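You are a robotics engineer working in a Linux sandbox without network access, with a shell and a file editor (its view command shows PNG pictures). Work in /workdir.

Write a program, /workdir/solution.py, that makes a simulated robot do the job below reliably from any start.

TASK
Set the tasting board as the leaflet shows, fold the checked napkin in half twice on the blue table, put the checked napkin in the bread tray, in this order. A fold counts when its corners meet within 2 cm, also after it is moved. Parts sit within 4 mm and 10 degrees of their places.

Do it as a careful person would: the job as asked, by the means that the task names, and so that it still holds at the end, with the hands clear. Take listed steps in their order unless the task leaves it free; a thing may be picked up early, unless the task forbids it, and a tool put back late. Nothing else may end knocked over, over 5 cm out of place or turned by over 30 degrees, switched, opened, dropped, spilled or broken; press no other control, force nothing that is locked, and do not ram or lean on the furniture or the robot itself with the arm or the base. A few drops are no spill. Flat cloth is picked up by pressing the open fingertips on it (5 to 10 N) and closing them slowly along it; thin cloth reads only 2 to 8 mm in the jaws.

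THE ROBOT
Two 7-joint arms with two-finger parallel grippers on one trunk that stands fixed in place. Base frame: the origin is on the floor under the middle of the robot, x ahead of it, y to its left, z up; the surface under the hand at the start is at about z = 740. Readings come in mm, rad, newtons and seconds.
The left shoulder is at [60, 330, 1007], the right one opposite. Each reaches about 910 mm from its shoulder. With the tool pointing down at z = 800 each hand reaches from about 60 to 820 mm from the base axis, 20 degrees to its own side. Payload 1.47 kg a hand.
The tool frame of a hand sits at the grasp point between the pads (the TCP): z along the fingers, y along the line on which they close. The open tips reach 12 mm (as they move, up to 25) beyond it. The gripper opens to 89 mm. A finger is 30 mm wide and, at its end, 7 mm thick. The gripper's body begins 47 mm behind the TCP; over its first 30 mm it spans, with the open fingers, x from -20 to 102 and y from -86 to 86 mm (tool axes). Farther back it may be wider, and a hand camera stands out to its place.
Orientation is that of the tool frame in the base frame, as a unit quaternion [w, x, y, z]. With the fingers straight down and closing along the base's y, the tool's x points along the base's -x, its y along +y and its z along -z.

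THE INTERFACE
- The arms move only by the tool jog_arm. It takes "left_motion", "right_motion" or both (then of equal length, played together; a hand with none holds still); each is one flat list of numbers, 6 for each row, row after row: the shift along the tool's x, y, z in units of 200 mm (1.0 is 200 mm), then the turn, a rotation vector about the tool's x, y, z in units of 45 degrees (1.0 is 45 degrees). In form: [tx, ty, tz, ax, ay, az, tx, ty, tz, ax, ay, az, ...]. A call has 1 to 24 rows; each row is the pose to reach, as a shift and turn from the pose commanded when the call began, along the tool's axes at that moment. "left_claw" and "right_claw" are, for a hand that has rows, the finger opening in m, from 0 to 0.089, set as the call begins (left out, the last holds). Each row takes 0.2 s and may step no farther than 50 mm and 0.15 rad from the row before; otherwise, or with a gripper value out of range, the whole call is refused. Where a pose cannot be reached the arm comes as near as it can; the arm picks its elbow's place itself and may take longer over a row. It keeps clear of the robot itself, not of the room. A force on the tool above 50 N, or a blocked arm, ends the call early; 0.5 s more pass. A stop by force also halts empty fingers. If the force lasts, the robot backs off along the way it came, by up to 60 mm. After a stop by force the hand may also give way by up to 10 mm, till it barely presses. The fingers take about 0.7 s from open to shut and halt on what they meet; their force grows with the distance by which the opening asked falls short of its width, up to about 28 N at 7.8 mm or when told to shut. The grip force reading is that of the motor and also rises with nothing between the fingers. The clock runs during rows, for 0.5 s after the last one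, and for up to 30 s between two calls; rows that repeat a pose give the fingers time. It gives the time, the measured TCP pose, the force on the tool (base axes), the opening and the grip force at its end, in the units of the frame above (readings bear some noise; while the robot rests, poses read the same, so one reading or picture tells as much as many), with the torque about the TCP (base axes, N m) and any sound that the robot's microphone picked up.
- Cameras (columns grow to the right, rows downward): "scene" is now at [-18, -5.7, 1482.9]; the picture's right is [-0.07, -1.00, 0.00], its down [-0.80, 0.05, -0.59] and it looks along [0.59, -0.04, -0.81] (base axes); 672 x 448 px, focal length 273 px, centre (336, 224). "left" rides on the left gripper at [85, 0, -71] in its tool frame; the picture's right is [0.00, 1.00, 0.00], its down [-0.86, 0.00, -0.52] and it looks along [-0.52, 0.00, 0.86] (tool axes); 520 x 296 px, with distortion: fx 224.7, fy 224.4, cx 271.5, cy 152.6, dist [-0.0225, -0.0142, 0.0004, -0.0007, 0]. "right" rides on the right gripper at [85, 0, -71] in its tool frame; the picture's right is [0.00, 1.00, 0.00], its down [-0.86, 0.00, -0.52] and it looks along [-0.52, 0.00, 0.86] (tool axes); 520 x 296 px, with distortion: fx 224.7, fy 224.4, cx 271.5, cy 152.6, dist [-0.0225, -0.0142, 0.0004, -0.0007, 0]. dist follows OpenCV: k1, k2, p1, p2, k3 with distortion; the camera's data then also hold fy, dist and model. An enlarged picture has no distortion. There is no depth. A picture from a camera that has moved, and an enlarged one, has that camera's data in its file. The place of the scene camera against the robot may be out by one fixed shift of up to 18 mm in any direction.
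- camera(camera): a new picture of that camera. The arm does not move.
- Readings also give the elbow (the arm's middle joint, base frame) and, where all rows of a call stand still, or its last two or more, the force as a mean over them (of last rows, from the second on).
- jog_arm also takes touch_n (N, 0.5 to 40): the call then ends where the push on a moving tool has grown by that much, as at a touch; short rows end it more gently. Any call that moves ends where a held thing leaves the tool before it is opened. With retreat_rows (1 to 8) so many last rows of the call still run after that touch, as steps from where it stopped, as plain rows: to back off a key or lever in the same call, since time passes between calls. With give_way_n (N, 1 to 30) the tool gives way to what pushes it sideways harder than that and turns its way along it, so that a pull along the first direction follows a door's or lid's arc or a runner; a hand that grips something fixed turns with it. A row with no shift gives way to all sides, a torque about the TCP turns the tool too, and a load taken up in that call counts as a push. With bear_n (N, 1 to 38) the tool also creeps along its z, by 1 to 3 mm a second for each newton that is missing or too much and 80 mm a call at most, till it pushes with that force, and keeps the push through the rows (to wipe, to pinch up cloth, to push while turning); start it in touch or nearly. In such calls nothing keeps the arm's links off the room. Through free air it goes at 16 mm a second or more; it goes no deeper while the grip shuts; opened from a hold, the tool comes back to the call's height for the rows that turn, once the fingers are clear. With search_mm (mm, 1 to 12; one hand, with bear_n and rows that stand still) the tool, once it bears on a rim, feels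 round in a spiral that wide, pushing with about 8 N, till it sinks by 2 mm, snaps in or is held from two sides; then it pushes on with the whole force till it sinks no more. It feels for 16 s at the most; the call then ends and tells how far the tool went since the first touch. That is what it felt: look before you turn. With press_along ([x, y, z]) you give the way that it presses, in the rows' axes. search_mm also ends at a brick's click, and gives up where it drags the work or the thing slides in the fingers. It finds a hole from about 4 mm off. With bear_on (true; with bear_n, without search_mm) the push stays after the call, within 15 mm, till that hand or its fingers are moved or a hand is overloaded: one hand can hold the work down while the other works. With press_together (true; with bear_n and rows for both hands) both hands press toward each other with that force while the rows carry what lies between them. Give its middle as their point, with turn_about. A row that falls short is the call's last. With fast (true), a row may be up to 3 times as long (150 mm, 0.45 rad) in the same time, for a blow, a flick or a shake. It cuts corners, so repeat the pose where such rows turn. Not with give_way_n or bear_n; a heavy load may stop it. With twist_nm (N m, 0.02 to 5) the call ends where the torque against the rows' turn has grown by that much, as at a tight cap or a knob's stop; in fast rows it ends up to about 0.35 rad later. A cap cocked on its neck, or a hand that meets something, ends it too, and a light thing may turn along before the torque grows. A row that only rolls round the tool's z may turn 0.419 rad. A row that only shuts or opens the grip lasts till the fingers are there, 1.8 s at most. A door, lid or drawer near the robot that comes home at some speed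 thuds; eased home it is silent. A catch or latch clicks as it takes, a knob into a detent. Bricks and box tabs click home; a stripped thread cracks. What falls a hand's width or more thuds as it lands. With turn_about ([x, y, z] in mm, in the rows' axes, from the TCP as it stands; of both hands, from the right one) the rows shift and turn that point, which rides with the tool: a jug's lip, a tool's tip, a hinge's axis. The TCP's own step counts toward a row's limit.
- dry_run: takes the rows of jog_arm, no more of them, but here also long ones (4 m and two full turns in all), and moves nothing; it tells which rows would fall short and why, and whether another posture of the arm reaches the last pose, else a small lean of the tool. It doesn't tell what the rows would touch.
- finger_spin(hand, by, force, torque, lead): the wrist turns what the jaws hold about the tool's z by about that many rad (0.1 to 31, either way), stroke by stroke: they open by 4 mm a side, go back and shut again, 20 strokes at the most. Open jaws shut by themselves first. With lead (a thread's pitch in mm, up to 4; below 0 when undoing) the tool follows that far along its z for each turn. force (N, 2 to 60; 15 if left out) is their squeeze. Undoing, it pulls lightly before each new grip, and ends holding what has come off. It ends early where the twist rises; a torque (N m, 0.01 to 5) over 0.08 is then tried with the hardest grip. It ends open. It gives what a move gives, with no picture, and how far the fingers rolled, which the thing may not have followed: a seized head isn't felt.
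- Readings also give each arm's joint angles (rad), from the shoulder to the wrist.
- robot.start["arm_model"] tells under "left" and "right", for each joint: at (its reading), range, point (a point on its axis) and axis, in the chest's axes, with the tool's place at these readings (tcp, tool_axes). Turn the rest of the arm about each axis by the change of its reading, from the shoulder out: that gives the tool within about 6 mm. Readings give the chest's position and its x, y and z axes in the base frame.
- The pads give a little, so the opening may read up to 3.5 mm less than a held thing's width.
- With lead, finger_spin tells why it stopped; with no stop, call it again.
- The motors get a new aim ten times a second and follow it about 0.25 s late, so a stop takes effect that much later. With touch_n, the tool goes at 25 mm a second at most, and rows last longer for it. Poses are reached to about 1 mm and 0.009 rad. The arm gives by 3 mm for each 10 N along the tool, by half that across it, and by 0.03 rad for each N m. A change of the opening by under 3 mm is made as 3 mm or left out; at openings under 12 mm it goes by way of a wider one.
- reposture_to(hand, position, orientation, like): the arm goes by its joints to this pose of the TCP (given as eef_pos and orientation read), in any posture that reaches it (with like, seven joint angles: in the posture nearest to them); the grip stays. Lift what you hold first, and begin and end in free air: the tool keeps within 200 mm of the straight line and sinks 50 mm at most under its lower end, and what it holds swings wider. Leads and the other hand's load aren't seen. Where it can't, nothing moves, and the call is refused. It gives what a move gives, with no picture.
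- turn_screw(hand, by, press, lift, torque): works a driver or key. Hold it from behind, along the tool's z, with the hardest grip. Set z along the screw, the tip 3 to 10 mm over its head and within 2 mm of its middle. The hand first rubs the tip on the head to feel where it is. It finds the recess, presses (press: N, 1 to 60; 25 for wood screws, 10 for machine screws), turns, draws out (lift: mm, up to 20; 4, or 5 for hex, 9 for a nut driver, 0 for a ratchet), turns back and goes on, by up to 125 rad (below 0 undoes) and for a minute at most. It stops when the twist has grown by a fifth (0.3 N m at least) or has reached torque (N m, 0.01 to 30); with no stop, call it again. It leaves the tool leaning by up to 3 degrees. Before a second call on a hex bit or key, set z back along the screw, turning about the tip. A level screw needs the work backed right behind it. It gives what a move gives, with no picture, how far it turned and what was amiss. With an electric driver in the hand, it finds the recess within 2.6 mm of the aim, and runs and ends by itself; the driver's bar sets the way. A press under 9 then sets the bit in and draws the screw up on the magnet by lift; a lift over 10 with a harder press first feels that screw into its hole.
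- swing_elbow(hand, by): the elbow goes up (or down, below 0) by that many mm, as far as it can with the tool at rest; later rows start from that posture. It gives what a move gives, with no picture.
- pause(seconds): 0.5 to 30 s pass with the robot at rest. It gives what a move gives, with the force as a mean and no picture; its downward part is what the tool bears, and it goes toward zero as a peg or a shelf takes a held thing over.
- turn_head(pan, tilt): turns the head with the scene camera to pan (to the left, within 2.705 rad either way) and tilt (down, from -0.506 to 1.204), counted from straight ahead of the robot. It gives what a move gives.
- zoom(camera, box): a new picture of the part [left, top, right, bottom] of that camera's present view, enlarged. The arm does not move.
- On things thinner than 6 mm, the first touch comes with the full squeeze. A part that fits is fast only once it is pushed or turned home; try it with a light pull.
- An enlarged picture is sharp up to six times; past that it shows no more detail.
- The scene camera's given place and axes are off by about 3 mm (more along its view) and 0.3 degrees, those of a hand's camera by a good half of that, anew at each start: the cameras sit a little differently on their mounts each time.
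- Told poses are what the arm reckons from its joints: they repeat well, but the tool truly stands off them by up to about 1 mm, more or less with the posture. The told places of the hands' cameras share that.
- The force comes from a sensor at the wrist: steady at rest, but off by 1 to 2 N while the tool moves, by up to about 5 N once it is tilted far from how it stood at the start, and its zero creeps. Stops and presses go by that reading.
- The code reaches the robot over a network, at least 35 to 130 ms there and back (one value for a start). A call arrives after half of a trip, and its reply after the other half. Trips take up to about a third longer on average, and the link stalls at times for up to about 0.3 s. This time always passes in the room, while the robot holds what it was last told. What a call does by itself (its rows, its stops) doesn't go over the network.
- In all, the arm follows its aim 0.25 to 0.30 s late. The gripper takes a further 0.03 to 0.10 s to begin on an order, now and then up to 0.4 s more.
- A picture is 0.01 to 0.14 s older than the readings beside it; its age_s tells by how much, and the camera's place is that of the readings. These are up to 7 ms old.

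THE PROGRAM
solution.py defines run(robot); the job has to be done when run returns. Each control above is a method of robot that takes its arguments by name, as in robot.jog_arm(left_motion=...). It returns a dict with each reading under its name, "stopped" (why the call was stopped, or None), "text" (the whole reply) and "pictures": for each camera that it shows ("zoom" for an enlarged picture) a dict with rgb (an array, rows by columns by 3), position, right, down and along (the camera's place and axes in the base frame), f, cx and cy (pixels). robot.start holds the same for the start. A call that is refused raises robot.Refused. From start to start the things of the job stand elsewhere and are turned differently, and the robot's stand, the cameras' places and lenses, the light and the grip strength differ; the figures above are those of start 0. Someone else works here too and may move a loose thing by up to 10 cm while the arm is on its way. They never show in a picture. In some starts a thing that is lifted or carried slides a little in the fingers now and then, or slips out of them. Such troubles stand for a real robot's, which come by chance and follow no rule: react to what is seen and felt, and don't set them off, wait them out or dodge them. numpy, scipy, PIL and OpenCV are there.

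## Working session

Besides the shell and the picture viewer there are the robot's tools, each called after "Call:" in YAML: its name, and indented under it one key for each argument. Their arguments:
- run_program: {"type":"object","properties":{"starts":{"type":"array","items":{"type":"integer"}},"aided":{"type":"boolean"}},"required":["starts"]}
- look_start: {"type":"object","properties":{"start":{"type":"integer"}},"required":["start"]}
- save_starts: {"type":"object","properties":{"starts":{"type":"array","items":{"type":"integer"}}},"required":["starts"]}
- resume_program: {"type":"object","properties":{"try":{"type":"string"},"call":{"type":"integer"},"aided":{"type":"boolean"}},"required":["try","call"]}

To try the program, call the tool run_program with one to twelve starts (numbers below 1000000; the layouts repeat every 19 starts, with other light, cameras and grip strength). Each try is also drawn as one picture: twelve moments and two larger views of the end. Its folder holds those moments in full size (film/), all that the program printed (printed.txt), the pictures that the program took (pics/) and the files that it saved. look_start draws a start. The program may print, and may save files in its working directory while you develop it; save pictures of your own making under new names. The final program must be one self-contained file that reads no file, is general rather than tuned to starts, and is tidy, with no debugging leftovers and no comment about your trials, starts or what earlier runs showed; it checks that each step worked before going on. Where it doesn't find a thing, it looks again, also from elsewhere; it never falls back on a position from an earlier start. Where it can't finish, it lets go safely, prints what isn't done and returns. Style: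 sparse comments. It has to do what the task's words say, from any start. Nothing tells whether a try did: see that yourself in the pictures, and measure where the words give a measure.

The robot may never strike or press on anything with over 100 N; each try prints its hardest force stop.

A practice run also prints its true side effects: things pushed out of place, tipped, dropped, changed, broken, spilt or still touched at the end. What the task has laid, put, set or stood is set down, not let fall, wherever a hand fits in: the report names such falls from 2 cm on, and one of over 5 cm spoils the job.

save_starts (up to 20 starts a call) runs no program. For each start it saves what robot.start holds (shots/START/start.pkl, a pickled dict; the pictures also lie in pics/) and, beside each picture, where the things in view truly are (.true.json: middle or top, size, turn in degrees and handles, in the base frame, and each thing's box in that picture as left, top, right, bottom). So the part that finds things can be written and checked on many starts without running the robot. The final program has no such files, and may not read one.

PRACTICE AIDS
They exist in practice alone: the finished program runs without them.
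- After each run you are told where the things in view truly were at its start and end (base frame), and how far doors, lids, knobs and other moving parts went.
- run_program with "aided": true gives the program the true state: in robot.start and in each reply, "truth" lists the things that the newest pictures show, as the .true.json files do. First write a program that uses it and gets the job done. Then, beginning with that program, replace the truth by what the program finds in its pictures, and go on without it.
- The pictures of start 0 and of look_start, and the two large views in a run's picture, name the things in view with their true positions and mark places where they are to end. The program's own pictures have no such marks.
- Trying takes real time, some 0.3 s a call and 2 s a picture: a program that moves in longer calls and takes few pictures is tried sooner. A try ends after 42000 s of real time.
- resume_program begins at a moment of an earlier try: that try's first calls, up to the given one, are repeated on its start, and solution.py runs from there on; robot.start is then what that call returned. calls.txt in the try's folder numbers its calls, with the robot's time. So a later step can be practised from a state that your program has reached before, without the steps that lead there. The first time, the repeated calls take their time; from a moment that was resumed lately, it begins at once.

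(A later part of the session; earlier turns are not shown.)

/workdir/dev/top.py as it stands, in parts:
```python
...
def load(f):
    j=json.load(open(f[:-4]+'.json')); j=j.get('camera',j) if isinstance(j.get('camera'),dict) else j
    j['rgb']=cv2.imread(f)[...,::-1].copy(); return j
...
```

```bash
cd /workdir && cat src/board.py
```

```text
# ---------------------------------------------------------------- setting the board

CLEAR = 915.0


def low_route(survey, start, goal, obstacles, wary=2.5, own=70):
    """Points for the foot of a carried thing: low, and over bare table if it can be, so that a slip does no harm.

    An obstacle is a middle, the distance to keep from it and the height of its top.
    What the survey shows within `own` of the start is the thing itself.
    """
    cells, bare = survey.points[::5, ::5], survey.bare[::5, ::5]
    raised = (survey.board.distance(cells) < 35) | (bare < 26) & (apart(cells, start) >= own)
    height = np.where(raised, BOARD_TOP, TABLE)
    for centre, radius, top in obstacles:
        near = apart(cells, centre) < min(radius, apart(centre, start) - 8, apart(centre, goal) - 8)
        height[near] = np.maximum(height[near], top)
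    cost = 1 + wary * np.clip(1 - bare / 45, 0, 1) + np.maximum(height - BOARD_TOP, 0) / 8 + survey.leaflet[::5, ::5]
    index = np.arange(cost.size).reshape(cost.shape)
    links = [(index[1:-1, 1:-1].ravel(), np.roll(index, (i, j), (0, 1))[1:-1, 1:-1].ravel(), math.hypot(i, j))
             for i, j in itertools.product((-1, 0, 1), repeat=2) if i or j]
    a, b, w = (np.concatenate(v) for v in zip(*[(a, b, d * cost.ravel()[b]) for a, b, d in links]))
    cells = cells.reshape(-1, 3)
    first, last = (np.argmin(np.linalg.norm((cells - p)[:, :2], axis=1)) for p in (start, goal))
    before = dijkstra(sparse.csr_matrix((w, (a, b)), (cost.size,) * 2), indices=first, return_predecessors=True)[1]
    chain = [last]
    while before[chain[0]] >= 0:
        chain.insert(0, before[chain[0]])
    route = np.vstack([start, start, cells[chain[1:-1]], goal, goal])
    route[1:-1] = ndimage.uniform_filter1d(route, 3, axis=0)[1:-1]
    route[:, 2] = ndimage.maximum_filter1d(height.ravel()[[first, first, *chain[1:-1], last, last]], 5) + 14
    return route


def carry_along(arms, route, yaw, below, turn_at=0):
    """Takes the point `below` the TCP along the route, turning to `yaw` at one of its points."""
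    before = arms.pose(R)[3]
    poses = [within_reach(R, p, before, below) for p in route[:turn_at + 1]]
    arms.follow({R: poses + [within_reach(R, p, yaw, below) for p in route[turn_at:]]}, step=15)


def settle(arms, goal, below=0.0):
    """Goes to a pose, and on till the readings put the point `below` the TCP in its place."""
    arms.move({R: goal}, rest=1)
    for _ in range(3):
        error = goal[:3] - arms.tcp(R) + below * (axes(goal) - arms.tool(R))[:, 2]
        if np.linalg.norm(error) < 0.25:
            break
        arms.shift_by([R], error, rest=1)


def rise(arms):
    arms.move({R: within_reach(R, at_height(arms.tcp(R), max(CLEAR, arms.tcp(R)[2])), arms.pose(R)[3])})


def travel(arms, p, yaw, opening):
    rise(arms)
    arms.move({R: within_reach(R, at_height(p, CLEAR), yaw)}, {R: opening})


def camera_room(survey, p, yaw):
    """How far the hand's camera keeps from the leaflet, and the wrist from its stop; negative if they do not."""
    housing = [p - 105 * heading(yaw) + s * heading(yaw + PI / 2) for s in (-35, 35)]
    return min(15 - survey.value(survey.leaflet, housing).max() / 2, 100 * (2.75 - abs(wrap(yaw - middle_yaw(p)))))


def board_yaw(survey, p):
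    """The yaw at which the jaws close across the board at p."""
    yaws = [wrist_yaw(survey.board.angle + a, p) for a in (0, PI)]
    return max(yaws, key=lambda yaw: camera_room(survey, p, yaw) + math.cos(yaw) - 0.7 * math.sin(yaw))


def refit_board(arms, view, board, wells, slots):
    """The board by the part of the hand's picture that lies above the fingers; None if it is not there."""
    view.rgb = view.rgb[:int(view.project(arms.tcp(R) + arms.tool(R) @ [15, 0, 25])[1])]
    board, count = board.fitted(view, (8, 3, 2), wells, slots)
    return board if count >= 20 else None


def press_down(arms, goal, depth, below):
    """Lowers what is held from `goal` till it bears. Returns the depth still missing and where it bears."""
    settle(arms, goal, below)
    force, torque = arms.force(R), arms.torque(R)
    arms.shift_by([R], (depth + 8) * axes(goal)[:, 2], touch_n=2.5, step=4)
    arms.shift_by([R], [0, 0, 0], rest=4, bear_n=4)
    force, torque = arms.force(R) - force, arms.torque(R) - torque
    contact = (np.cross(UP, torque) - below * at_height(force, 0)) / max(force[2], 1)
    return depth - (goal[2] - arms.tcp(R)[2]), contact


def back_up(arms, z):
    arms.move({R: shifted(arms.pose(R), (z - arms.tcp(R)[2]) * UP)}, step=6)


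def glass_yaw(survey, glass, wanted):
    """The yaw nearest to `wanted` at which the open fingers and the camera have room at this glass."""
    others = [(g, 28) for g in survey.glasses if apart(g, glass) > 30]
    others += [(top + u * heading(angle), 4) for top, angle in survey.cards.values() for u in (-20, 0, 20)]

    def room(yaw):
        gaps = [math.hypot(max(abs((p - glass) @ heading(yaw)) - 15, 0),
                           max(abs((p - glass) @ heading(yaw + PI / 2)) - 50, 0)) - r for p, r in others]
        return min(gaps + [camera_room(survey, glass, yaw), 8])

    return max((wrist_yaw(wanted + a, glass) for a in span(-PI, PI, PI / 18)),
               key=lambda yaw: room(yaw) - 0.5 * abs(yaw - wanted))


def pick_glass(arms, rim, yaw, levels):
    """Grips a glass that stands on one of these levels from above. Returns its rim's middle."""
    travel(arms, rim, yaw, 72)
    for _ in range(3):
        arms.move({R: within_reach(R, rim + 50 * UP, yaw)}, rest=1)
        view = arms.look(R, rim, 50)
        rims = [r for z in levels for r in find_rims(view, at_height(rim, z + RIM_HEIGHT), 20)]
        rim = fit_rim(view, max(rims, key=lambda r: r[0])[1], 5, 7) if rims else None
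        if rim is None:
            break
        if apart(rim, arms.tcp(R)) < 5:
            arms.move({R: within_reach(R, rim + 30 * UP, yaw)})
            if arms.move({R: within_reach(R, rim - 5 * UP, yaw)}, touch_n=4):
                break
            arms.grip({R: 42})
            if 46 < arms.width(R) < 57:
                return rim
            arms.grip({R: 72})
            break
    raise Failed("the glass is not where it was")


def rim_in_hand(arms, view, expected):
    """The middle of the held glass's rim in tool axes."""
    for slid in (0, 8, 16):
        rim = fit_rim(view, arms.tcp(R) + arms.tool(R) @ (expected + slid * UP), 7, 0)
        if rim is not None and arms.width(R) > 46:
            return (rim - arms.tcp(R)) @ arms.tool(R)
    raise Failed("the glass is not in the hand")


def seat_glass(arms, goal, below):
    """Lowers the held glass into the well under it, moving away from wherever it bears on the rim."""
    for allowed in (2, 2, 2, 3, 3, 5, 5):
        missing, contact = press_down(arms, goal, BOARD_TOP + 4 - SEAT, below)
        if missing < allowed:
            return
        back_up(arms, goal[2])
        goal = shifted(goal, -unit(contact) * (1.5 if missing < 8 else 2.5))
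    raise Failed("the glass does not go into its well")


def place_glass(arms, survey, filled):
    """Stands one more glass in a well. Returns the number of that well."""
    board = survey.board
    empty = [k for k in range(4) if k not in filled]
    survey.search(arms, lambda: survey.loose_glasses(filled))
    loose = survey.loose_glasses(filled)
    glass, k = min(itertools.product(loose, empty), key=lambda pair: apart(pair[0], board.wells[pair[1]]))
    yaw = board_yaw(survey, board.wells[k])
    levels = [TABLE] if board.distance(glass) > 10 else [SEAT, BOARD_TOP]
    rim = pick_glass(arms, glass, glass_yaw(survey, glass, yaw), levels)
    gripped = (rim - arms.tcp(R)) @ arms.tool(R)
    first_seen = rim_in_hand(arms, arms.look(R), gripped)
    others = [g for g in loose if g is not glass] + [board.wells[j] for j in filled]
    obstacles = [(g, 80, SEAT + 90) for g in others]
    obstacles += [(top + u * heading(angle), 44, top[2]) for top, angle in survey.cards.values() for u in (-20, 0, 20)]
    route = low_route(survey, rim, board.wells[k], obstacles)
    edge = max(1, int(np.argmax([board.distance(p) < 60 for p in route])))
    held, way_back = gripped, route[:0]
    try:
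        for leg in (route[:edge], route[edge:]):
            room = [min([apart(p, g) for g in others] + [80]) for p in leg]
            carry_along(arms, leg, yaw, held[2] + RIM_HEIGHT, int(np.argmax(room)))
            way_back = np.vstack([leg[::-1], way_back])
            arms.shift_by([R], [0, 0, 0])
            view = arms.look(R)
            held = gripped + rim_in_hand(arms, view, first_seen) - first_seen
            seen = refit_board(arms, view, board, empty, range(4))
            board = seen or board
        if not seen:
            raise Failed("the board is not where it was")
        below = held[2] + RIM_HEIGHT
        goal = within_reach(R, board.wells[k] + 4 * UP + held[0] * heading(yaw), wrap(board.angle, yaw, PI), below)
        seat_glass(arms, goal, below)
    except Failed:
        if len(way_back) and arms.width(R) > 46:
            carry_along(arms, way_back, arms.pose(R)[3], held[2] + RIM_HEIGHT)
        raise
    arms.grip({R: 66})
    arms.move({R: shifted(arms.pose(R), 62 * UP)}, rest=1)
    expected = at_height(board.wells[k], SEAT + RIM_HEIGHT)
    rim = fit_rim(arms.look(R, expected, 40), expected, 7, 5)
    if rim is None or np.linalg.norm(rim - expected) > 4.5:
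        raise Failed("the glass does not stand in its well")
    return k


def hand_room(survey, route, yaw):
    """How far the hand's body keeps from the glasses and the leaflet while the fingertips are on the table."""
    offsets = np.reshape(survey.board.wells, (-1, 1, 3)) - route
    gaps = np.hypot(np.maximum(np.abs(offsets @ heading(yaw) + 41) - 61, 0),
                    np.maximum(np.abs(offsets @ heading(yaw + PI / 2)) - 55, 0))
    return min(gaps.min() - 28, *(camera_room(survey, p, yaw) + 5 for p in route))


def roomy_yaw(survey, route, yaws):
    return max((wrist_yaw(yaw, route[0]) for yaw in yaws),
               key=lambda yaw: min(hand_room(survey, np.array(route), yaw), 15) - abs(yaw - PI))


def clear_spot(survey, colour):
    """A place on the bare table with room for a leaning hand to its left and right."""
    cells, bare = survey.points[::5, ::5], survey.bare[::5, ::5]
    bare = np.where(apart(cells, survey.cards[colour][0]) < 60, np.maximum(bare, 30), bare)
    room = np.minimum(2 * bare, 80)
    for p in [top for c, (top, _) in survey.cards.items() if c != colour] + survey.board.wells + survey.board.slots:
        offset = p - cells
        room = np.minimum(room, np.hypot(offset[..., 0], offset[..., 1] - offset[..., 1].clip(-150, 230)) - 10)
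    return cells.reshape(-1, 3)[np.argmax(room - apart(cells, [480, -300]) / 8)]


def look_at_card(arms, survey, near, colour):
    """The middle of a fallen card as seen from above and, if it lies flat and free, its exact pose."""
    for _ in range(3):
        yaw = roomy_yaw(survey, [near], span(0, 6.2, PI / 12))
        travel(arms, near, yaw, 54)
        arms.move({R: within_reach(R, at_height(near + 40 * heading(yaw), 880), yaw)}, rest=1)
        view = arms.look(R, at_height(near, TABLE), 70)
        face = card_face(view, near, colour)
        if face is None:
            break
        if apart(face.mean(0), near) < 25:
            return face.mean(0), fit_flat_card(view, face, colour)
        near = face.mean(0)
    raise Failed(f"the {colour} card is not where it was")


def route_on_table(survey, start, goal):
    return low_route(survey, start, goal, [(well, 90, SEAT + 90) for well in survey.board.wells], wary=30)


def drag_card(arms, survey, middle, spot):
    """Draws a fallen card into the open under the shut fingertips."""
    route = route_on_table(survey, middle, spot)
    yaw = roomy_yaw(survey, route, span(0, 6.2, PI / 12))
    travel(arms, middle, yaw, 0)
    arms.move({R: within_reach(R, at_height(middle, SEAT + 95), yaw, 25)})
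    if not arms.move({R: within_reach(R, at_height(middle, TABLE - 5), yaw, 25)}, touch_n=2.5) or arms.tcp(R)[2] > 815:
        raise Failed("the fallen card is out of reach")
    arms.shift_by([R], [0, 0, 0], rest=4, bear_n=4)
    for leg in np.array_split(route, math.ceil(len(route) / 10)):
        z = arms.tcp(R)[2] + 25 * arms.tool(R)[2, 2]
        arms.follow({R: [within_reach(R, at_height(p, z), yaw, 25) for p in leg]}, step=6, bear_n=4)


def grip_edges(arms, goal):
    """Takes a flat card by its side edges with the fingertips on the table."""
    arms.move({R: shifted(goal, 50 * UP)}, {R: 54})
    arms.touch_down({R: goal})
    arms.shift_by([R], [0, 0, 0], rest=3, bear_n=2)
    arms.shift_by([R], 1.0 * UP)
    arms.grip({R: 36})
    if arms.width(R) < 39:
        raise Failed("the card is not in the hand")


def lay_card_ready(arms, survey, colour):
    """Brings a fallen card to a clear spot, flat and with its top to the left. Returns its pose."""
    near, spot = survey.cards[colour][0], clear_spot(survey, colour)
    for _ in range(6):
        middle, flat = look_at_card(arms, survey, near, colour)
        if flat and apart(middle, spot) < 15 and abs(wrap(flat[1] - PI / 2)) < 0.15:
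            return flat
        yaw = flat and roomy_yaw(survey, [middle], [flat[1], flat[1] + PI])
        if flat and hand_room(survey, middle[None], yaw) > 12:
            travel(arms, middle, yaw, 54)
            grip_edges(arms, fingertips_at(at_height(flat[0], TABLE), yaw, 54))
            height = arms.tcp(R)[2]
            route = route_on_table(survey, middle, spot)
            arms.follow({R: [pose(at_height(p, height + 12), yaw) for p in route]}, step=15)
            arms.move({R: pose(arms.tcp(R), wrist_yaw(yaw + PI / 2 - flat[1], spot))})
            arms.shift_by([R], -14 * UP, touch_n=2.5)
            arms.grip({R: 54})
        else:
            drag_card(arms, survey, middle, spot)
        near = spot
    raise Failed(f"the {colour} card cannot be laid flat")


def stand_card(arms, middle, angle):
    """Takes a flat card with a leaning hand and tips it upright. Returns its top edge and direction."""
    up = heading(angle)
    goal = fingertips_at(at_height(middle, TABLE), angle, 54, -up[:2])
    travel(arms, middle, angle, 54)
    arms.move({R: shifted(goal, 130 * UP)})
    grip_edges(arms, goal)
    now, held = arms.pose(R), (middle - 1.5 * UP - arms.tcp(R)) @ arms.tool(R)
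    turning = [shifted(now, np.r_[0, 0, 0, 0, a * up[:2]]) for a in np.linspace(0, PI / 2, 14)]
    arms.follow({R: [pose(middle + 35 * UP - axes(P) @ held, P[3], P[4:]) for P in turning]}, step=15, rest=2)
    arms.shift_by([R], -20 * UP, touch_n=2, step=3)
    arms.shift_by([R], [0, 0, 0], rest=4, bear_n=2)
    arms.grip({R: 56})
    arms.shift_by([R], 70 * UP, step=15)
    return at_height(middle, TABLE + CARD_HEIGHT), angle - PI / 2


def find_standing_card(arms, top, angle, colour, yaw):
    """Centres the hand over a card. Returns its top edge and direction, or None if it does not stand there."""
    travel(arms, top, yaw, 22)
    for height in (870, 845, 845, 845):
        arms.move({R: within_reach(R, at_height(top, height), wrap(angle, yaw, PI))}, rest=1)
        view = arms.look(R, top, 40)
        face, found = card_face(view, top, colour), fit_card(view, top, angle, colour)
        if not found or face is not None and len(face) > 1100:
            return None
        if height < 870 and apart(found[0], top) < 1.5 and abs(found[1] - angle) < 0.03:
            return found
        top, angle = found
    return None


def pick_card(arms, survey, colour, turn):
    """Grips a card by its faces, standing it up first if it has fallen. Returns the middle of its top edge.

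    A card in the rack is taken with the hand turned by `turn` against it, so that its front stays in front.
    """
    top, angle = survey.cards[colour]
    in_rack = abs(wrap(angle, -PI / 2, PI) + PI / 2) < 0.4
    yaw = wrist_yaw(wrap(angle, -PI / 2, PI) + turn, top) if in_rack else wrap(angle, middle_yaw(top), PI)
    found = find_standing_card(arms, top, angle, colour, yaw)
    if not found:
        top, angle = stand_card(arms, *lay_card_ready(arms, survey, colour))
        found = find_standing_card(arms, top, angle, colour, wrap(angle, middle_yaw(top), PI))
    if found:
        top, yaw = found[0], wrap(found[1], arms.pose(R)[3], PI)
        settle(arms, within_reach(R, top + 36 * UP, yaw))
        if not arms.move({R: within_reach(R, top + 8 * UP, yaw)}, touch_n=4):
            arms.grip({R: 0})
            if 1.2 < arms.width(R) < 5:
                return top
        arms.grip({R: 22})
    raise Failed(f"the {colour} card is not where it was")


def slot_in(arms, goal, depth, below):
    """Lowers the held card into the slot under it, feeling for the slot if it bears on the rim."""
    along, across = heading(goal[3]), heading(goal[3] + PI / 2)
    for u, v in ((0, 0), (0, 0.8), (0, -0.8), (1.3, 0), (-1.3, 0), (1.3, 1), (-1.3, 1), (1.3, -1), (-1.3, -1)):
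        if press_down(arms, shifted(goal, u * along + v * across), depth, below)[0] < 5:
            return
        back_up(arms, goal[2])
    raise Failed("the card does not go into its slot")


def insert_card(arms, board, k, yaw, below):
    """Stands the held card on the wood beside its slot, looks, and moves it over into the slot."""
    arms.move({R: within_reach(R, board.slots[k] + 7 * board.front + 14 * UP, yaw, below)}, rest=1)
    board = refit_board(arms, arms.look(R), board, [], range(k, 4)) or board
    beside = within_reach(R, board.slots[k] + 7 * board.front + 12 * UP, wrap(board.angle, yaw, PI), below)
    slid = press_down(arms, beside, 12, below)[0]
    if abs(slid) > 2:
        arms.grip({R: 12})
        arms.grip({R: 0})
    below += slid
    foot, outward = at_height(arms.tcp(R) + below * arms.tool(R)[:, 2], BOARD_TOP), -heading(arms.pose(R)[3])
    try:
        shift, turn = card_to_slot(arms.look(R, foot + 22 * outward, 22), foot, outward, board, k)
        goal = shifted(arms.pose(R), np.r_[shift + 3.5 * UP, turn])
    finally:
        back_up(arms, arms.tcp(R)[2] + 3.5)
    slot_in(arms, goal, BOARD_TOP + 2.5 - SEAT, below)
    return board


def look_at_slot(arms, board, k):
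    """The top edge of the card in the k-th slot, or None, and whether it is home; the hand is over that slot."""
    top = at_height(board.slots[k], SEAT + CARD_HEIGHT)
    arms.move({R: within_reach(R, top + 48 * UP, arms.pose(R)[3])})
    arms.grip({R: 22}, rest=1)
    found = fit_card(arms.look(R, top, 35), top, board.angle, list(CARDS)[k])
    return found, bool(found) and abs((found[0] - top) @ board.along) < 5 and apart(found[0], top) < 10


def place_card(arms, survey, k, again):
    """Stands the k-th card in the k-th slot, with the face that was to the front still to the front."""
    board, colour = survey.board, list(CARDS)[k]
    yaw = board_yaw(survey, board.slots[k])
    if again:
        travel(arms, board.slots[k], yaw, 22)
        found, home = look_at_slot(arms, board, k)
        if home:
            return
        if found and apart(found[0], board.slots[k]) < 15:
            survey.cards[colour] = found
    survey.search(arms, lambda: colour in survey.cards)
    top = pick_card(arms, survey, colour, yaw - board.angle)
    home, below = arms.pose(R), arms.tcp(R)[2] - top[2] + CARD_HEIGHT
    obstacles = [(well, 56, SEAT + 90) for well in board.wells]
    obstacles += [(p + u * heading(a), 32, SEAT + CARD_HEIGHT) for u in (-20, 0, 20) for p, a in
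                  [(s, board.angle) for s in board.slots[:k]] + [survey.cards[c] for c in list(CARDS)[k + 1:] if c in survey.cards]]
    route = low_route(survey, top, board.slots[k] + 7 * board.front, obstacles, own=0)
    arms.shift_by([R], 18 * UP, step=6)
    room = [min([apart(p, o[0]) for o in obstacles] + [50]) for p in route]
    carry_along(arms, route, yaw, below, int(np.argmax(room)))
    try:
        board = insert_card(arms, board, k, yaw, below)
    except Failed:
        if arms.width(R) > 1.2:
            carry_along(arms, route[::-1], home[3], below, len(route) - 1 - int(np.argmax(room)))
            slot_in(arms, shifted(home, 17 * UP), 17, below)
            arms.grip({R: 22})
        raise
    arms.grip({R: 13})
    if not look_at_slot(arms, board, k)[1]:
        raise Failed(f"the {colour} card does not stand in its slot")


def attempt(arms, step, tries=4):
    """Runs a step, and again after a failure; the step is told how often it has failed."""
    for failures in range(tries):
        try:
            return step(failures)
        except (Failed, arms.robot.Refused) as problem:
            make_safe(arms)
            if failures == tries - 1:
                raise Failed(str(problem))
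            print(f"{problem}; trying again")


def make_safe(arms):
    """Sets down whatever the hands hold, and raises them."""
    for h in HANDS:
        if arms.holds(h):
            if arms.move({h: shifted(arms.pose(h), (TABLE + 15 - arms.tcp(h)[2]) * UP)}, touch_n=3):
                arms.grip({h: min(arms.width(h) + 14, 89)})
        arms.shift_by([h], max(CLEAR - arms.tcp(h)[2], 0) * UP, give_way_n=25)


def set_board(arms):
    def survey():
        nonlocal board
        seen = Survey(arms, board)
        board = seen.board
        return seen

    def calibrate(_):
        seen = survey()
        near = board.centre - 70 * X
        travel(arms, near, wrist_yaw(1.5 * PI, near), 89)
        arms.shift_by([R], [0, 0, 0], rest=3)
        close, count = board.fitted(arms.look(R), (25, 12, 5, 2))
        if count < 60:
            raise Failed("the board is not where it was")
        arms.calibrate_scene(seen.view, board.wells + board.slots, close.wells + close.slots)

    board, filled = None, []
    attempt(arms, calibrate)
    for _ in range(4):
        filled.append(attempt(arms, lambda _: place_glass(arms, survey(), filled)))
    for k in range(4):
        attempt(arms, lambda failures: place_card(arms, survey(), k, failures), 5)
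```

```bash
cd /workdir && cat src/sight.py; cat dev/m_cloth.py dev/common.py dev/m_scan.py dev/logged.py dev/ik.py
```

```text
# ---------------------------------------------------------------- seeing the board and its parts

BOARD_SIZE, BOARD_TOP, SEAT = (296.0, 108.0), 762.0, 749.0
PLACES = (-108.0, -36.0, 36.0, 108.0)
RIM_RADIUS, RIM_HEIGHT = 24.8, 86.3
CARD_WIDTH, CARD_HEIGHT, RACK_SEAT = 44.0, 50.0, 745.0
CARDS = {"white": (0, 0.3, 0.7), "yellow": (0.3, 1, -0.8), "red": (1, -1, 0), "green": (-0.75, 1, -0.25)}


def is_table(rgb):
    r, g, b = channels(rgb)
    return (b > 1.3 * r) & (b > 1.15 * g)


def blobs(mask, least):
    labels = ndimage.label(mask)[0]
    return [labels == i for i in 1 + np.flatnonzero(np.bincount(labels.ravel())[1:] > least)]


def hull(mask):
    filled = np.zeros(mask.shape, np.uint8)
    if mask.any():
        cv2.fillConvexPoly(filled, cv2.convexHull(cv2.findNonZero(mask.astype(np.uint8))), 1)
    return filled > 0


def table_top(rgb):
    """The table with all that stands on it, in a picture from above."""
    blue = ndimage.binary_opening(is_table(rgb), iterations=2)
    return hull(np.any([np.zeros_like(blue)] + blobs(blue, blue.sum() / 20), 0))


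def has_colour(rgb, colour):
    r, g, b = channels(rgb)
    if colour == "white":
        return (r < 1.14 * g) & (b > 0.79 * g) & (b < 1.12 * g) & (g > 72)
    if colour == "yellow":
        return (b < 0.47 * g) & (r > g) & (r < 1.42 * g) & (g > 50)
    if colour == "red":
        return (r > 2.15 * g) & (r > 50)
    return (g > 1.1 * r) & (g > 1.2 * b)


def fit_edges(view, centre, angle, marks, reaches, play=0.5):
    """Shifts and turns a model till its marks lie on edges; also counts those that do.

    A mark is a point, its outward normal and the mix of log colours that rises across it.
    """
    points, normals, mixes = (np.array(m, float) for m in zip(*marks))
    for reach in reaches:
        turn = Rotation.from_rotvec(angle * UP)
        p, n, steps = turn.apply(points), turn.apply(normals), span(-reach, reach, 0.2)
        colours = np.log(view.sample(centre + p[:, None] + steps[:, None] * n[:, None]) + 6)
        rise = ndimage.gaussian_filter1d((colours * mixes[:, None]).sum(2), 3, axis=1, order=1)
        clear = (rise.max(1) > 0.015) & view.sees(centre + p, 4)
        if clear.sum() < 12:
            return centre, angle, 0
        found = np.array([peak(r) for r in rise]) * 0.2 - reach
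        change, good = robust_solve(np.c_[n[:, :2], np.cross(p, n)[:, 2]][clear], found[clear], play)
        centre, angle = centre + [*change[:2], 0], angle + change[2]
    return centre, angle, good.sum()


def outline_marks(view, centre, angle, size):
    """Marks on the silhouette of a wooden block that stands on the table, its top's middle at `centre`."""
    marks = []
    for n, t, depth, length in ((X, Y, *size), (-X, Y, *size), (Y, X, *size[::-1]), (-Y, X, *size[::-1])):
        facing = (view.eye - centre) @ heading(angle + bearing(n)) > depth / 2
        edge = n * depth / 2 + facing * (TABLE - centre[2]) * UP
        marks += [(edge + s * t, n, [-0.5, 0, 0.5]) for s in span(24 - length / 2, length / 2 - 24, 6)]
    return marks


def find_block(view, size, top, name):
    """Middle and turn of the wooden block of that size on the blue table."""
    points = grid((top + TABLE) / 2 * UP, X, span(100, 1000, 4), Y, span(-850, 850, 4))
    rgb = view.sample(points)
    r, g, b = channels(rgb)
    wood = ((r > 1.3 * b) & (g > 1.08 * b) & (r < 2.2 * g) & table_top(rgb)).astype(np.float32)
    table = is_table(rgb).astype(np.float32)
    offsets = grid(np.zeros(3), X, span(-220, 220, 4), Y, span(-220, 220, 4))
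    best = (0.0, None, None)
    for angle in span(0, PI, PI / 45):
        out = np.max([np.abs(offsets @ heading(angle + a)) - s / 2 for a, s in zip((0, PI / 2), size)], 0)
        inside, band = (m.astype(np.float32) / m.sum() for m in (out < 0, (out > 6) & (out < 26)))
        score = cv2.filter2D(wood, -1, inside - band) + 0.3 * cv2.filter2D(table, -1, band)
        if score.max() > best[0]:
            best = (score.max(), at_height(points.reshape(-1, 3)[score.argmax()], top), angle)
    if best[0] < 0.55:
        raise Failed(f"the {name} is not in sight")
    return best[1:]


class Board:
    """The tasting board: `along` runs from the first place to the last, `front` to the slots."""

    def __init__(self, centre, angle):
        self.centre, self.angle = centre, angle
        self.along, self.front = heading(angle), heading(angle - PI / 2)
        self.wells = [centre + u * self.along - 16 * self.front for u in PLACES]
        self.slots = [centre + u * self.along + 40 * self.front for u in PLACES]

    def distance(self, p):
        """How far p is outside the board's outline."""
        return np.max([abs((p - self.centre) @ a) - s / 2 for a, s in zip((self.along, self.front), BOARD_SIZE)], 0)

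    def fitted(self, view, reaches, wells=range(4), slots=range(4)):
        """The board set on its outline and on those wells and slots, and how well it fits."""
        dark = [1 / 3] * 3
        marks = outline_marks(view, self.centre, self.angle, BOARD_SIZE)
        for k in wells:
            marks += [([PLACES[k], 16, 0] + 23.5 * heading(a), heading(a), dark) for a in span(0, 6.1, PI / 14)]
        for k, s in itertools.product(slots, (-1, 1)):
            marks += [([PLACES[k] + u, s * 2.25 - 40, 0], s * Y, dark) for u in span(-20, 20, 2.5)]
            marks += [([PLACES[k] + s * 23, v - 40, 0], s * X, dark) for v in span(-1.2, 1.2, 0.3)]
        centre, angle, count = fit_edges(view, self.centre, self.angle, marks, reaches)
        return Board(centre, angle), count


def goldness(rgb):
    return np.log((rgb[..., 1] + 6) / (rgb[..., 2] + 6))


def find_rims(view, centre, radius):
    """Clearness and middle of the level gold rims at the height of `centre`, the clearest first."""
    steps = span(-radius - 30, radius + 30)
    points = grid(centre, X, steps, Y, steps)
    gold = cv2.GaussianBlur(goldness(view.sample(points)), (0, 0), 0.6)
    score = np.zeros_like(gold)
    for a in span(0, 6.2, PI / 20):
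        inner, on, outer = (np.roll(gold, -np.round((RIM_RADIUS + d) * heading(a)[:2]).astype(int), (0, 1))
                            for d in (-3.5, 0, 3.5))
        score += np.clip(on - np.maximum(inner, outer), -0.05, 0.1) / 4
    score = cv2.GaussianBlur(score, (0, 0), 0.5)[30:-30, 30:-30]
    points, rims = points[30:-30, 30:-30], []
    while score.max() > 0.25:
        rims.append((score.max(), points.reshape(-1, 3)[score.argmax()]))
        score[np.linalg.norm(points - rims[-1][1], axis=2) < 35] = 0
    return rims


def fit_rim(view, centre, reach, tolerance):
    """The middle of the rim near `centre`, or None. Its size tells if it is at another height."""
    height = centre[2]
    normals = np.array([heading(a) for a in span(0, 6.2, PI / 36)])
    for reach in (reach, 3.0, 2.0):
        steps = span(-reach - 3, reach + 3, 0.2)
        gold = goldness(view.sample(centre + (RIM_RADIUS + steps)[:, None] * normals[:, None]))
        ridge = -ndimage.gaussian_filter1d(gold, 5, axis=1, order=2)[:, 15:-15]
        clear = (ridge.max(1) > 0.001) & view.sees(centre + (RIM_RADIUS + reach) * normals, 4)
        if clear.sum() < 20:
            return None
        found = np.array([peak(r) for r in ridge]) * 0.2 - reach
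        change, good = robust_solve(np.c_[normals[:, :2], np.ones(len(found))][clear], found[clear], 0.5)
        centre = view.eye + (centre + [*change[:2], 0] - view.eye) * RIM_RADIUS / (RIM_RADIUS + change[2])
    if abs(centre[2] - height) < tolerance:
        centre = view.at_height(centre, height)
    return centre if good.sum() >= 24 else None


def standing_card(view, patch):
    """The middle and direction of the top edge of an upright card that covers these points of the table."""
    top = RACK_SEAT + CARD_HEIGHT
    middle = view.at_height(patch.mean(0), top - 17)
    upright = view.at_height(middle + 17 * UP, patch[0, 2]) - view.at_height(middle - 17 * UP, patch[0, 2])
    spread = 12 * np.cov(patch[:, :2].T) - np.outer(upright[:2], upright[:2])
    return at_height(middle, top), bearing(np.linalg.eigh(spread)[1][:, 1])


def fit_card(view, top, angle, colour):
    """The middle and direction of a standing card's top edge, seen edge-on from above; or None."""
    def level(along, across):
        points = grid(top, heading(away), along, heading(away + PI / 2), across)
        return np.log(view.sample(points) + 6) @ CARDS[colour]

    away, fall = wrap(angle, bearing(top - view.eye), PI), -np.array(CARDS[colour])
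    sides = [([u, s * 1.5, 0], s * Y, fall) for s in (-1, 1) for u in span(-16, 14, 2)]
    end = [([CARD_WIDTH / 2, v, 0], X, fall) for v in span(-0.8, 0.8, 0.2)]
    across = ndimage.gaussian_filter1d(level(span(-12, 8), span(-15, 15, 0.5)).mean(0), 2)
    top = top + (peak(across) / 2 - 15) * heading(away + PI / 2)
    top, away, _ = fit_edges(view, top, away, sides, (3,), 1.2)
    along = level(span(0, 45, 0.5), span(-0.5, 0.5, 0.5)).mean(1)
    top = top + (np.argmax(along < np.median(along[:16]) - 0.25) / 2 - CARD_WIDTH / 2) * heading(away)
    top, away, count = fit_edges(view, top, away, sides + end, (2.5, 2), 1.2)
    return (top, wrap(away, angle, PI)) if count >= 24 else None


def card_face(view, near, colour):
    """The points of the table's level at which a picture shows the card's colour."""
    points = grid(at_height(near, TABLE + 3), X, span(-70, 70), Y, span(-70, 70))
    mask = ndimage.binary_opening(has_colour(view.sample(points), colour), iterations=2)
    patches = [points[m] for m in blobs(ndimage.binary_closing(mask, iterations=2), 300)]
    return min(patches, key=lambda p: apart(p.mean(0), near)) if patches else None


def fit_flat_card(view, face, colour):
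    """The middle of a card that lies flat on the bare table and the way to its top, where the print is; or None."""
    fall = -np.array(CARDS[colour])
    marks = [([s * CARD_HEIGHT / 2, v, 0], s * X, fall) for s in (-1, 1) for v in span(-18, 18, 3)]
    marks += [([u, s * CARD_WIDTH / 2, 0], s * Y, fall) for s in (-1, 1) for u in span(-18, 18, 3)]
    turn = math.radians(cv2.minAreaRect(face[:, :2].astype(np.float32))[2])
    fits = [fit_edges(view, face.mean(0), turn + a, marks, (7, 3, 2)) for a in (0, PI / 2)]
    middle, angle, count = max(fits, key=lambda fit: fit[2])
    up, side = heading(angle), heading(angle + PI / 2)
    around = is_table(view.sample(grid(middle, up, span(-30, 30, 3), side, [-40, -30, 30, 40])))
    if count < 32 or around.mean() < 0.8:
        return None
    face = np.log(view.sample(grid(middle, up, span(-21, 21, 0.5), side, span(-18, 18, 0.5))) + 6)
    ink = np.square(face - np.median(face, (0, 1))).sum((1, 2))
    return middle, angle + (PI if ink[:42].sum() > ink[43:].sum() else 0)


def stripe_end(view, p, along, mix, play):
    """The end of a level stripe of card thickness that runs back from near p, within `play` to the side."""
    across, us, vs = np.cross(UP, along), span(-16, 10, 0.2), span(-play - 2.6, play + 2.6, 0.2)
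    level = np.log(view.sample(grid(p, along, us, across, vs)) + 20) @ mix
    rise = ndimage.gaussian_filter1d(level[10:45].mean(0), 2, order=1)
    side = 13 + peak(rise[5:-21] - rise[21:-5])
    fall = -ndimage.gaussian_filter1d(level[:, round(side) - 3:round(side) + 4].mean(1), 2, order=1)
    if fall.max() < 0.02:
        raise Failed("the card is not beside its slot")
    return p + (us[0] + 0.2 * peak(fall)) * along + (vs[0] + 0.2 * side) * across


def card_to_slot(view, foot, outward, board, k):
    """The shift and turn that take a card, which stands on the wood beside its slot, over that slot.

    Both are measured at their ends that face the camera; `outward` points that way along the card.
    """
    front = [([u, -BOARD_SIZE[1] / 2, 0], -Y, [-0.5, 0, 0.5]) for u in span(-144, 144, 1.5)]
    board = Board(*fit_edges(view, board.centre, board.angle, front, (6, 2))[:2])
    turn = wrap(board.angle - bearing(outward), 0, PI)
    along = heading(bearing(outward) + turn)
    card = stripe_end(view, foot + CARD_WIDTH / 2 * outward, outward, list(CARDS.values())[k], 3)
    slot = stripe_end(view, board.slots[k] + 23 * along, along, [-0.5, -0.5, 0], 0)
    return (slot - 23 * along) - (card - CARD_WIDTH / 2 * outward), turn


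def find_board(view, before):
    """The board in a picture from afar, the same way round as before."""
    centre, angle = find_block(view, BOARD_SIZE, BOARD_TOP, "board")
    guesses = [Board(centre, angle), Board(centre, angle + PI)]
    if before:
        guesses = [Board(centre, wrap(angle, before.angle, PI)), before]
    board, count = max((g.fitted(view, (12, 5, 2)) for g in guesses), key=lambda fit: fit[1])
    if count < (50 if before else 110):
        raise Failed("the board is not in sight")
    return board


class Survey:
    """The right half of the table: the board, the glasses, the cards and the room between them."""

    def __init__(self, arms, board=None):
        arms.park([R], {R: 1.5 * PI})
        self.middle = middle = np.array([500.0, -360.0, TABLE])
        self.view = view = arms.look("scene", [middle, middle + 100 * UP], 320, tiles=2)
        self.board = arms.find(lambda picture: find_board(picture, board), R, middle[1], view)
        self.points = grid(middle, X, span(-380, 380, 2), Y, span(-380, 380, 2))
        rgb = view.sample(self.points)
        self.bare = 2 * ndimage.distance_transform_edt(ndimage.binary_closing(is_table(rgb), iterations=2))
        self.table = table_top(rgb)
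        napkin = Cloth(view, middle, 380, 2.0)
        self.free = ~(ndimage.binary_dilation(napkin.mask, iterations=4) & (napkin.area > 4000))
        behind = self.points[..., 0] > self.board.centre[0] - 60
        paper = has_colour(rgb, "white") & self.table & self.free & behind & ~self.through_glasses(view)
        paper = largest(ndimage.binary_closing(ndimage.binary_opening(paper, iterations=2), iterations=5))
        paper = hull(paper) & (paper.sum() > 1200)
        self.leaflet = 2 * ndimage.distance_transform_edt(paper)
        self.free &= ~ndimage.binary_dilation(paper, iterations=3)
        self.glasses, self.cards = [], {}
        self.add(view)

    def through_glasses(self, view):
        heights = span(SEAT, SEAT + 90, 10)
        return np.any([apart(view.at_height(self.points, z), well) < 31 for z in heights for well in self.board.wells], 0)

    def add(self, view):
        """Notes the glasses and cards in a picture that are not known yet."""
        for _, rim in find_rims(view, self.middle + RIM_HEIGHT * UP, 380):
            raised = view.at_height(rim, SEAT + RIM_HEIGHT)
            rim = raised if self.board.distance(raised) < 0 else rim
            if len(self.glasses) < 4 and all(apart(rim, g) > 40 for g in self.glasses):
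                self.glasses.append(rim)
        rgb = view.sample(self.points)
        for colour in CARDS.keys() - self.cards.keys():
            mask = has_colour(rgb, colour) & self.free
            if colour == "white":
                mask &= ~self.through_glasses(view)
            mask = ndimage.binary_opening(ndimage.binary_closing(mask, iterations=2), iterations=2)
            patches = [m for m in blobs(mask, 60) if m.sum() < 900 and self.table[m].all()]
            if patches:
                patch = self.points[max(patches, key=lambda m: np.sum(rgb[m].max(1) - 80 * (colour == "white")))]
                self.cards[colour] = standing_card(view, patch)

    def loose_glasses(self, filled):
        return [g for g in self.glasses if all(apart(g, self.board.wells[k]) > 35 for k in filled)]

    def search(self, arms, found):
        """Goes over the table with the hand's camera till `found` holds."""
        for x, y in ((350, -560), (350, -400), (350, -240), (620, -240), (620, -400), (620, -560)):
            if found():
                return
            rise(arms)
            arms.move({R: within_reach(R, np.array([x, y, 990.0]), 1.5 * PI)}, {R: 89}, rest=2)
            self.add(arms.look(R))
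        if not found():
            raise Failed("a glass or card is not in sight")

    def value(self, image, p):
        index = (np.asarray(p) - self.points[0, 0])[..., :2] / 2
        return ndimage.map_coordinates(image, np.moveaxis(np.atleast_2d(index), -1, 0), order=1, mode="nearest")


def spread(robot,tag,a):
    C=corners(robot)[[1,2,0,3]]; d=heading(a); c=np.cross(d,UP); I=lambda v:np.round(v).astype(int).tolist(); D=C[:3]-C[3]
    print(tag,f"{I(D@d)}{I(D@c)}".replace(' ',''),'=',round(max(np.linalg.norm(p-q) for p in C for q in C)),end=' ')
_ch=check_hold
def check_hold(arms,hands):
    print(*[arms.width(h) for h in hands],end=' ')
    if list(hands)==[L]: spread(arms.robot,'',arms.pose(L)[3]+PI/2); arms.look(L)
    _ch(arms,hands)
_fn=find_napkin
def find_napkin(arms,folds,turn=0.0):
    n=_fn(arms,folds,turn); m,a,s=n.frame(turn); print(f'<{n.view.camera[0]} {math.degrees(a):.0f} {s[0]:.0f}x{s[1]:.0f}>',end=' '); return n
_tf=Tray.fit
def _fit(s,v,r):
    o=_tf(s,v,r); print(f'T{o[2]},{apart(o[0],s.centre):.0f}',end=' '); return o
Tray.fit=_fit
def run(robot):
    robot=Logged(robot); arms=Arms(robot)
    try:
        strip=first_fold(arms); print(strip.middle[:2])
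        global BITE; BITE=(15,18,21,23)[variant(4)]; print('BITE',BITE)
        a=attempt(arms, lambda _: second_fold(arms, strip), 3); spread(robot,'fold2',a); print()
        put_in_tray(arms,a); spread(robot,'tray',wrap(math.radians(truth(robot,'bread tray')['yaw']),-PI/2,PI/2))
    except (Failed,robot.Refused) as e: print('FAILED',e)
def MODE(): return variant(2)


def variant(n):
    import os
    k=0
    while True:
        try: os.close(os.open(f'/tmp/variant_{k}',os.O_CREAT|os.O_EXCL)); return k%n
        except FileExistsError: k+=1
def truth(robot,name):
    for t in robot.camera(camera='scene')['truth']:
        if t['name']==name: return t
def corners(robot): return np.array(truth(robot,'checked napkin')['own_corners'],float)
def report(robot,tag,d,c):
    C=corners(robot); m=C.mean(0); I=lambda v:np.round(v).astype(int).tolist()
    print(tag,'d',I((C-m)@d),'c',I((C-m)@c),'z',I(C[:,2]-741),'SPREAD',round(max(np.linalg.norm(p-q) for p in C for q in C))); return C
def local(robot,tag,S,d,c):
    C=corners(robot)-S; print(tag,[[int(round(p@d+180)),int(round(p@c+90)),int(p[2])] for p in C]); return C
def tips(p,yaw,lean=(0,0),opening=0):
    P=pose(p,yaw,lean); return shifted(P,-axes(P)[:,2]*tip_reach(opening))
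class Resumed:
    def __init__(s, robot):
        s.r = robot; pics = {c: robot.camera(camera=c)['pictures'][c] for c in ('scene', 'left', 'right')}
        s.start = dict(robot.pause(seconds=0.5), pictures=pics)
    def __getattr__(s, k): return getattr(s.r, k)


def run(robot):
    r=Logged(Resumed(robot)); arms=Arms(r); I=lambda v:np.round(v).astype(int).tolist()
    middle, a, size = find_napkin(arms, 2, PI/4).frame(PI/4); inward,left=heading(a),heading(a+PI/2)
    spine = at_height(middle - inward * size[0] / 2, CLOTH + 6)
    def C(): 
        c=np.array([t for t in robot.camera(camera='left')['truth'] if 'napkin' in t['name']][0]['own_corners'],float)[[1,2,0,3]]
        s=round(max(np.linalg.norm(p-q) for p in c for q in c)); c=c[:3]-c[3]
        return f"{I(c@inward)}{I(c@left)}={s}".replace(' ','')
    arms.move({L: pose(spine + (SHUT + 120) * UP, bearing(inward) + 1.5 * PI)}, {L: 32}, rest=1)
    print(C())
    lean=0
    for inside,off,w,extra in SCAN:
        arms.move({L: pose(spine + (SHUT + 60) * UP, wrap(bearing(inward) + 1.5 * PI,1.75*PI))}, {L: w}, rest=1)
        close = Cloth(arms.look(L), spine, 110, 0.5)
        ends = [close.edge(spine + s * left, -inward,35) for s in (-10, 50)]
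        left=unit(ends[1] - ends[0]); inward = np.cross(left, UP)
        spine = ends[0] + (ends[1] - ends[0]) / 6
        goal = fingertips_at(at_height(spine,CLOTH+1) + (inside - w/2) * inward+off*left, wrap(bearing(inward) + 1.5 * PI, 1.75 * PI), w, lean*inward[:2])
        base = pinch2(arms, goal, w, inward, extra)
        a=C(); wd=(round(base[2]-765,1).item(),arms.width(L))
        arms.follow({L:[shifted(base,28*UP-6*inward),shifted(base,45*UP-8*inward),shifted(base,15*UP-14*inward)]},step=15)
        wd2=arms.width(L); arms.grip({L:24},rest=2); arms.shift_by([L],50*UP)
        print(inside,off,w,extra,'|',wd,wd2,a,'->',C())
        spine=spine-5*inward
def check_hold(a,h): pass
def pinch2(arms,P,w,inward,extra):
    def at(d): return shifted(P,d*inward+(arms.tcp(L)[2]-P[2])*UP)
    arms.touch_down({L:P}); arms.move({L:at(0)},rest=2,bear_n=7)
    gaps=[*np.linspace(w,14,math.ceil((w-14)/12)+1),3,3]
    for g,n in zip(gaps,gaps[1:]):
        d=(w-n)/2+extra*(w-n)/(w-3)
        arms.play({L:[at(d)]},{L:g if g>3 else 0},bear_n=7)
    arms.grip({L:0},rest=0); base=at(d); arms.move({L:shifted(base,12*UP)}); return base
SCAN=[(21,0,27,2),(21,0,27,2),(18,0,24,2),(24,0,30,2),(21,0,27,5),(18,0,24,5),(15,0,21,5),(24,0,30,5),(21,0,27,0),(27,0,33,2)]


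class Logged:
    def __init__(s, robot):
        s.r = robot; s.f = open('log.txt', 'w'); s.n = 0; s.start = robot.start; s.Refused = robot.Refused
    def __getattr__(s, k):
        fn = getattr(s.r, k)
        def call(**a):
            import sys
            fr = sys._getframe(1); names = []
            while fr and len(names) < 4 and fr.f_code.co_name != 'run':
                if fr.f_code.co_name not in ('play', 'follow', 'move', 'shift_by', '<lambda>', 'attempt', '<listcomp>', '<dictcomp>'): names.append(fr.f_code.co_name)
                fr = fr.f_back
            r = fn(**a); s.n += 1
            t = f"{s.n} {k[:6]} {'<'.join(names)}"
            for h in ('left', 'right'):
                if h + '_motion' in a and h + '_eef_pos' in r:
                    t += f" | {h[0]} {np.round(r[h+'_eef_pos'],1).tolist()} F{np.round(r[h+'_wrist_force'],1).tolist()} w{r[h+'_width']}"
            if r.get('stopped'): t += ' STOP ' + r['stopped'][:70]
            s.f.write(t + '\n'); s.f.flush()
            return r
        return call
import pickle,numpy as np,math
from scipy.spatial.transform import Rotation as Rot
from scipy.optimize import least_squares
S=pickle.load(open('/workdir/shots/0/start.pkl','rb')); M=S['arm_model']; chest=np.array([0,0,1007.])
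def fk(hand,q):
    m=M[hand]; J=[dict(point=p,axis=np.array(a)/np.linalg.norm(a),at=t) for p,a,t in zip(m['point'],m['axis'],m['at'])]; R=np.eye(3); t=np.zeros(3); P=[]
    for j,a in zip(J,q):
        p=np.array(j['point'],float); P.append(R@p+t+chest); r=Rot.from_rotvec(np.array(j['axis'])*(a-j['at'])).as_matrix()
        t=R@(p-r@p)+t; R=R@r
    return R@np.array(m['tcp'])+t+chest, R@np.array(m['tool_axes']).T, np.array(P)
def ik(hand,p,T,q0,fix=None):
    def f(q):
        a,R,_=fk(hand,q); e=np.r_[(a-p)/100,Rot.from_matrix(R.T@T).as_rotvec()]
        return np.r_[e,q[fix[0]]-fix[1]] if fix else e
    r=least_squares(f,q0); return r.x,r.cost
```

```bash
cd /workdir; python3 -c "
import json,glob
for s in range(19):
    f=glob.glob(f'shots/{s}/pics/*scene*.true.json')[0]
    T=json.load(open(f)); T=T if isinstance(T,list) else T.get('things',T)
    o={t['name']:t for t in T}
    g=lambda n:[ (round(o[k]['centre'][0]),round(o[k]['centre'][1]),round(o[k].get('yaw',0))) if 'centre' in o[k] else (o[k].get('top'),o[k].get('size'),o[k].get('yaw')) for k in o if n in k]
    print(s,g('tray'),g('napkin'),g('tasting board'),g('blue table'))
"; ls runs | tail -20
```

```text
0 [([602.0, 366.0, 745.0], [243.0, 243.0], -98.0)] [(516, 5, 0)] [(652, -414, -76)] [([645.0, -30.0, 740.0], [1220.0, 700.0], -90.0)]
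1 [(434, 472, -92)] [(396, 107, 0)] [(581, -243, -89)] [([545.0, 70.0, 740.0], [1220.0, 700.0], -90.0)]
2 [([636.0, 301.0, 745.0], [243.0, 243.0], -116.0)] [(557, -44, 0)] [(658, -468, -83)] [([645.0, -80.0, 740.0], [1220.0, 700.0], -90.0)]
3 [(434, 385, -77)] [(515, -3, 0)] [(560, -363, 84)] [([595.0, -30.0, 740.0], [1220.0, 700.0], -90.0)]
4 [([501.0, 438.0, 745.0], [243.0, 243.0], -75.0)] [(475, 45, 0)] [(598, -326, -107)] [([595.0, 20.0, 740.0], [1220.0, 700.0], -90.0)]
5 [([602.0, 342.0, 745.0], [243.0, 243.0], -102.0)] [(525, -5, 0)] [(687, -382, -92)] [([645.0, -30.0, 740.0], [1220.0, 700.0], -90.0)]
6 [(493, 343, -83)] [(438, -51, 0)] [(534, -564, -7)] [([595.0, -80.0, 740.0], [1220.0, 700.0], -90.0)]
7 [([496.0, 450.0, 745.0], [243.0, 243.0], -105.0)] [(555, 101, 0)] [(686, -250, -87)] [([645.0, 70.0, 740.0], [1220.0, 700.0], -90.0)]
8 [([574.0, 402.0, 745.0], [243.0, 243.0], -87.0)] [(497, 40, 0)] [(628, -309, -86)] [([595.0, 20.0, 740.0], [1220.0, 700.0], -90.0)]
9 [([476.0, 452.0, 745.0], [243.0, 243.0], -82.0)] [(441, 81, 0)] [(585, -340, 85)] [([545.0, 70.0, 740.0], [1220.0, 700.0], -90.0)]
10 [([477.0, 481.0, 745.0], [243.0, 243.0], -110.0)] [(547, 102, 0)] [(666, -297, -101)] [([645.0, 70.0, 740.0], [1220.0, 700.0], -90.0)]
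11 [(525, 330, -78)] [(496, -57, 0)] [(638, -420, -88)] [([595.0, -80.0, 740.0], [1220.0, 700.0], -90.0)]
12 [([488.0, 428.0, 745.0], [243.0, 243.0], -92.0)] [(449, 94, 0)] [(602, -334, 88)] [([595.0, 70.0, 740.0], [1220.0, 700.0], -90.0)]
13 [([612.0, 435.0, 745.0], [243.0, 243.0], -103.0)] [(585, 50, 0)] [(720, -357, 90)] [([695.0, 70.0, 740.0], [1220.0, 700.0], -90.0)]
14 [([541.0, 522.0, 745.0], [243.0, 243.0], -97.0)] [(507, 146, 0)] [(657, -221, -80)] [([645.0, 120.0, 740.0], [1220.0, 700.0], -90.0)]
15 [(574, 426, -84)] [(537, 73, 0)] [(661, -245, -96)] [([645.0, 70.0, 740.0], [1220.0, 700.0], -90.0)]
16 [([602.0, 439.0, 745.0], [243.0, 243.0], -107.0)] [(517, 52, 0)] [(588, -335, -88)] [([645.0, 20.0, 740.0], [1220.0, 700.0], -90.0)]
17 [([591.0, 406.0, 745.0], [243.0, 243.0], -87.0)] [(563, 62, 0)] [(696, -337, 71)] [([695.0, 20.0, 740.0], [1220.0, 700.0], -90.0)]
18 [([642.0, 448.0, 745.0], [243.0, 243.0], -93.0)] [(563, 48, 0)] [(626, -311, -85)] [([645.0, 20.0, 740.0], [1220.0, 700.0], -90.0)]
084_start11
085_start11
086_start10
086_start11
086_start18
086_start6
087_start0
087_start10
087_start11
087_start12
087_start17
087_start18
087_start3
087_start6
088_start18
089_start6
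090_start6
091_start6
092_start18
093_start18
```

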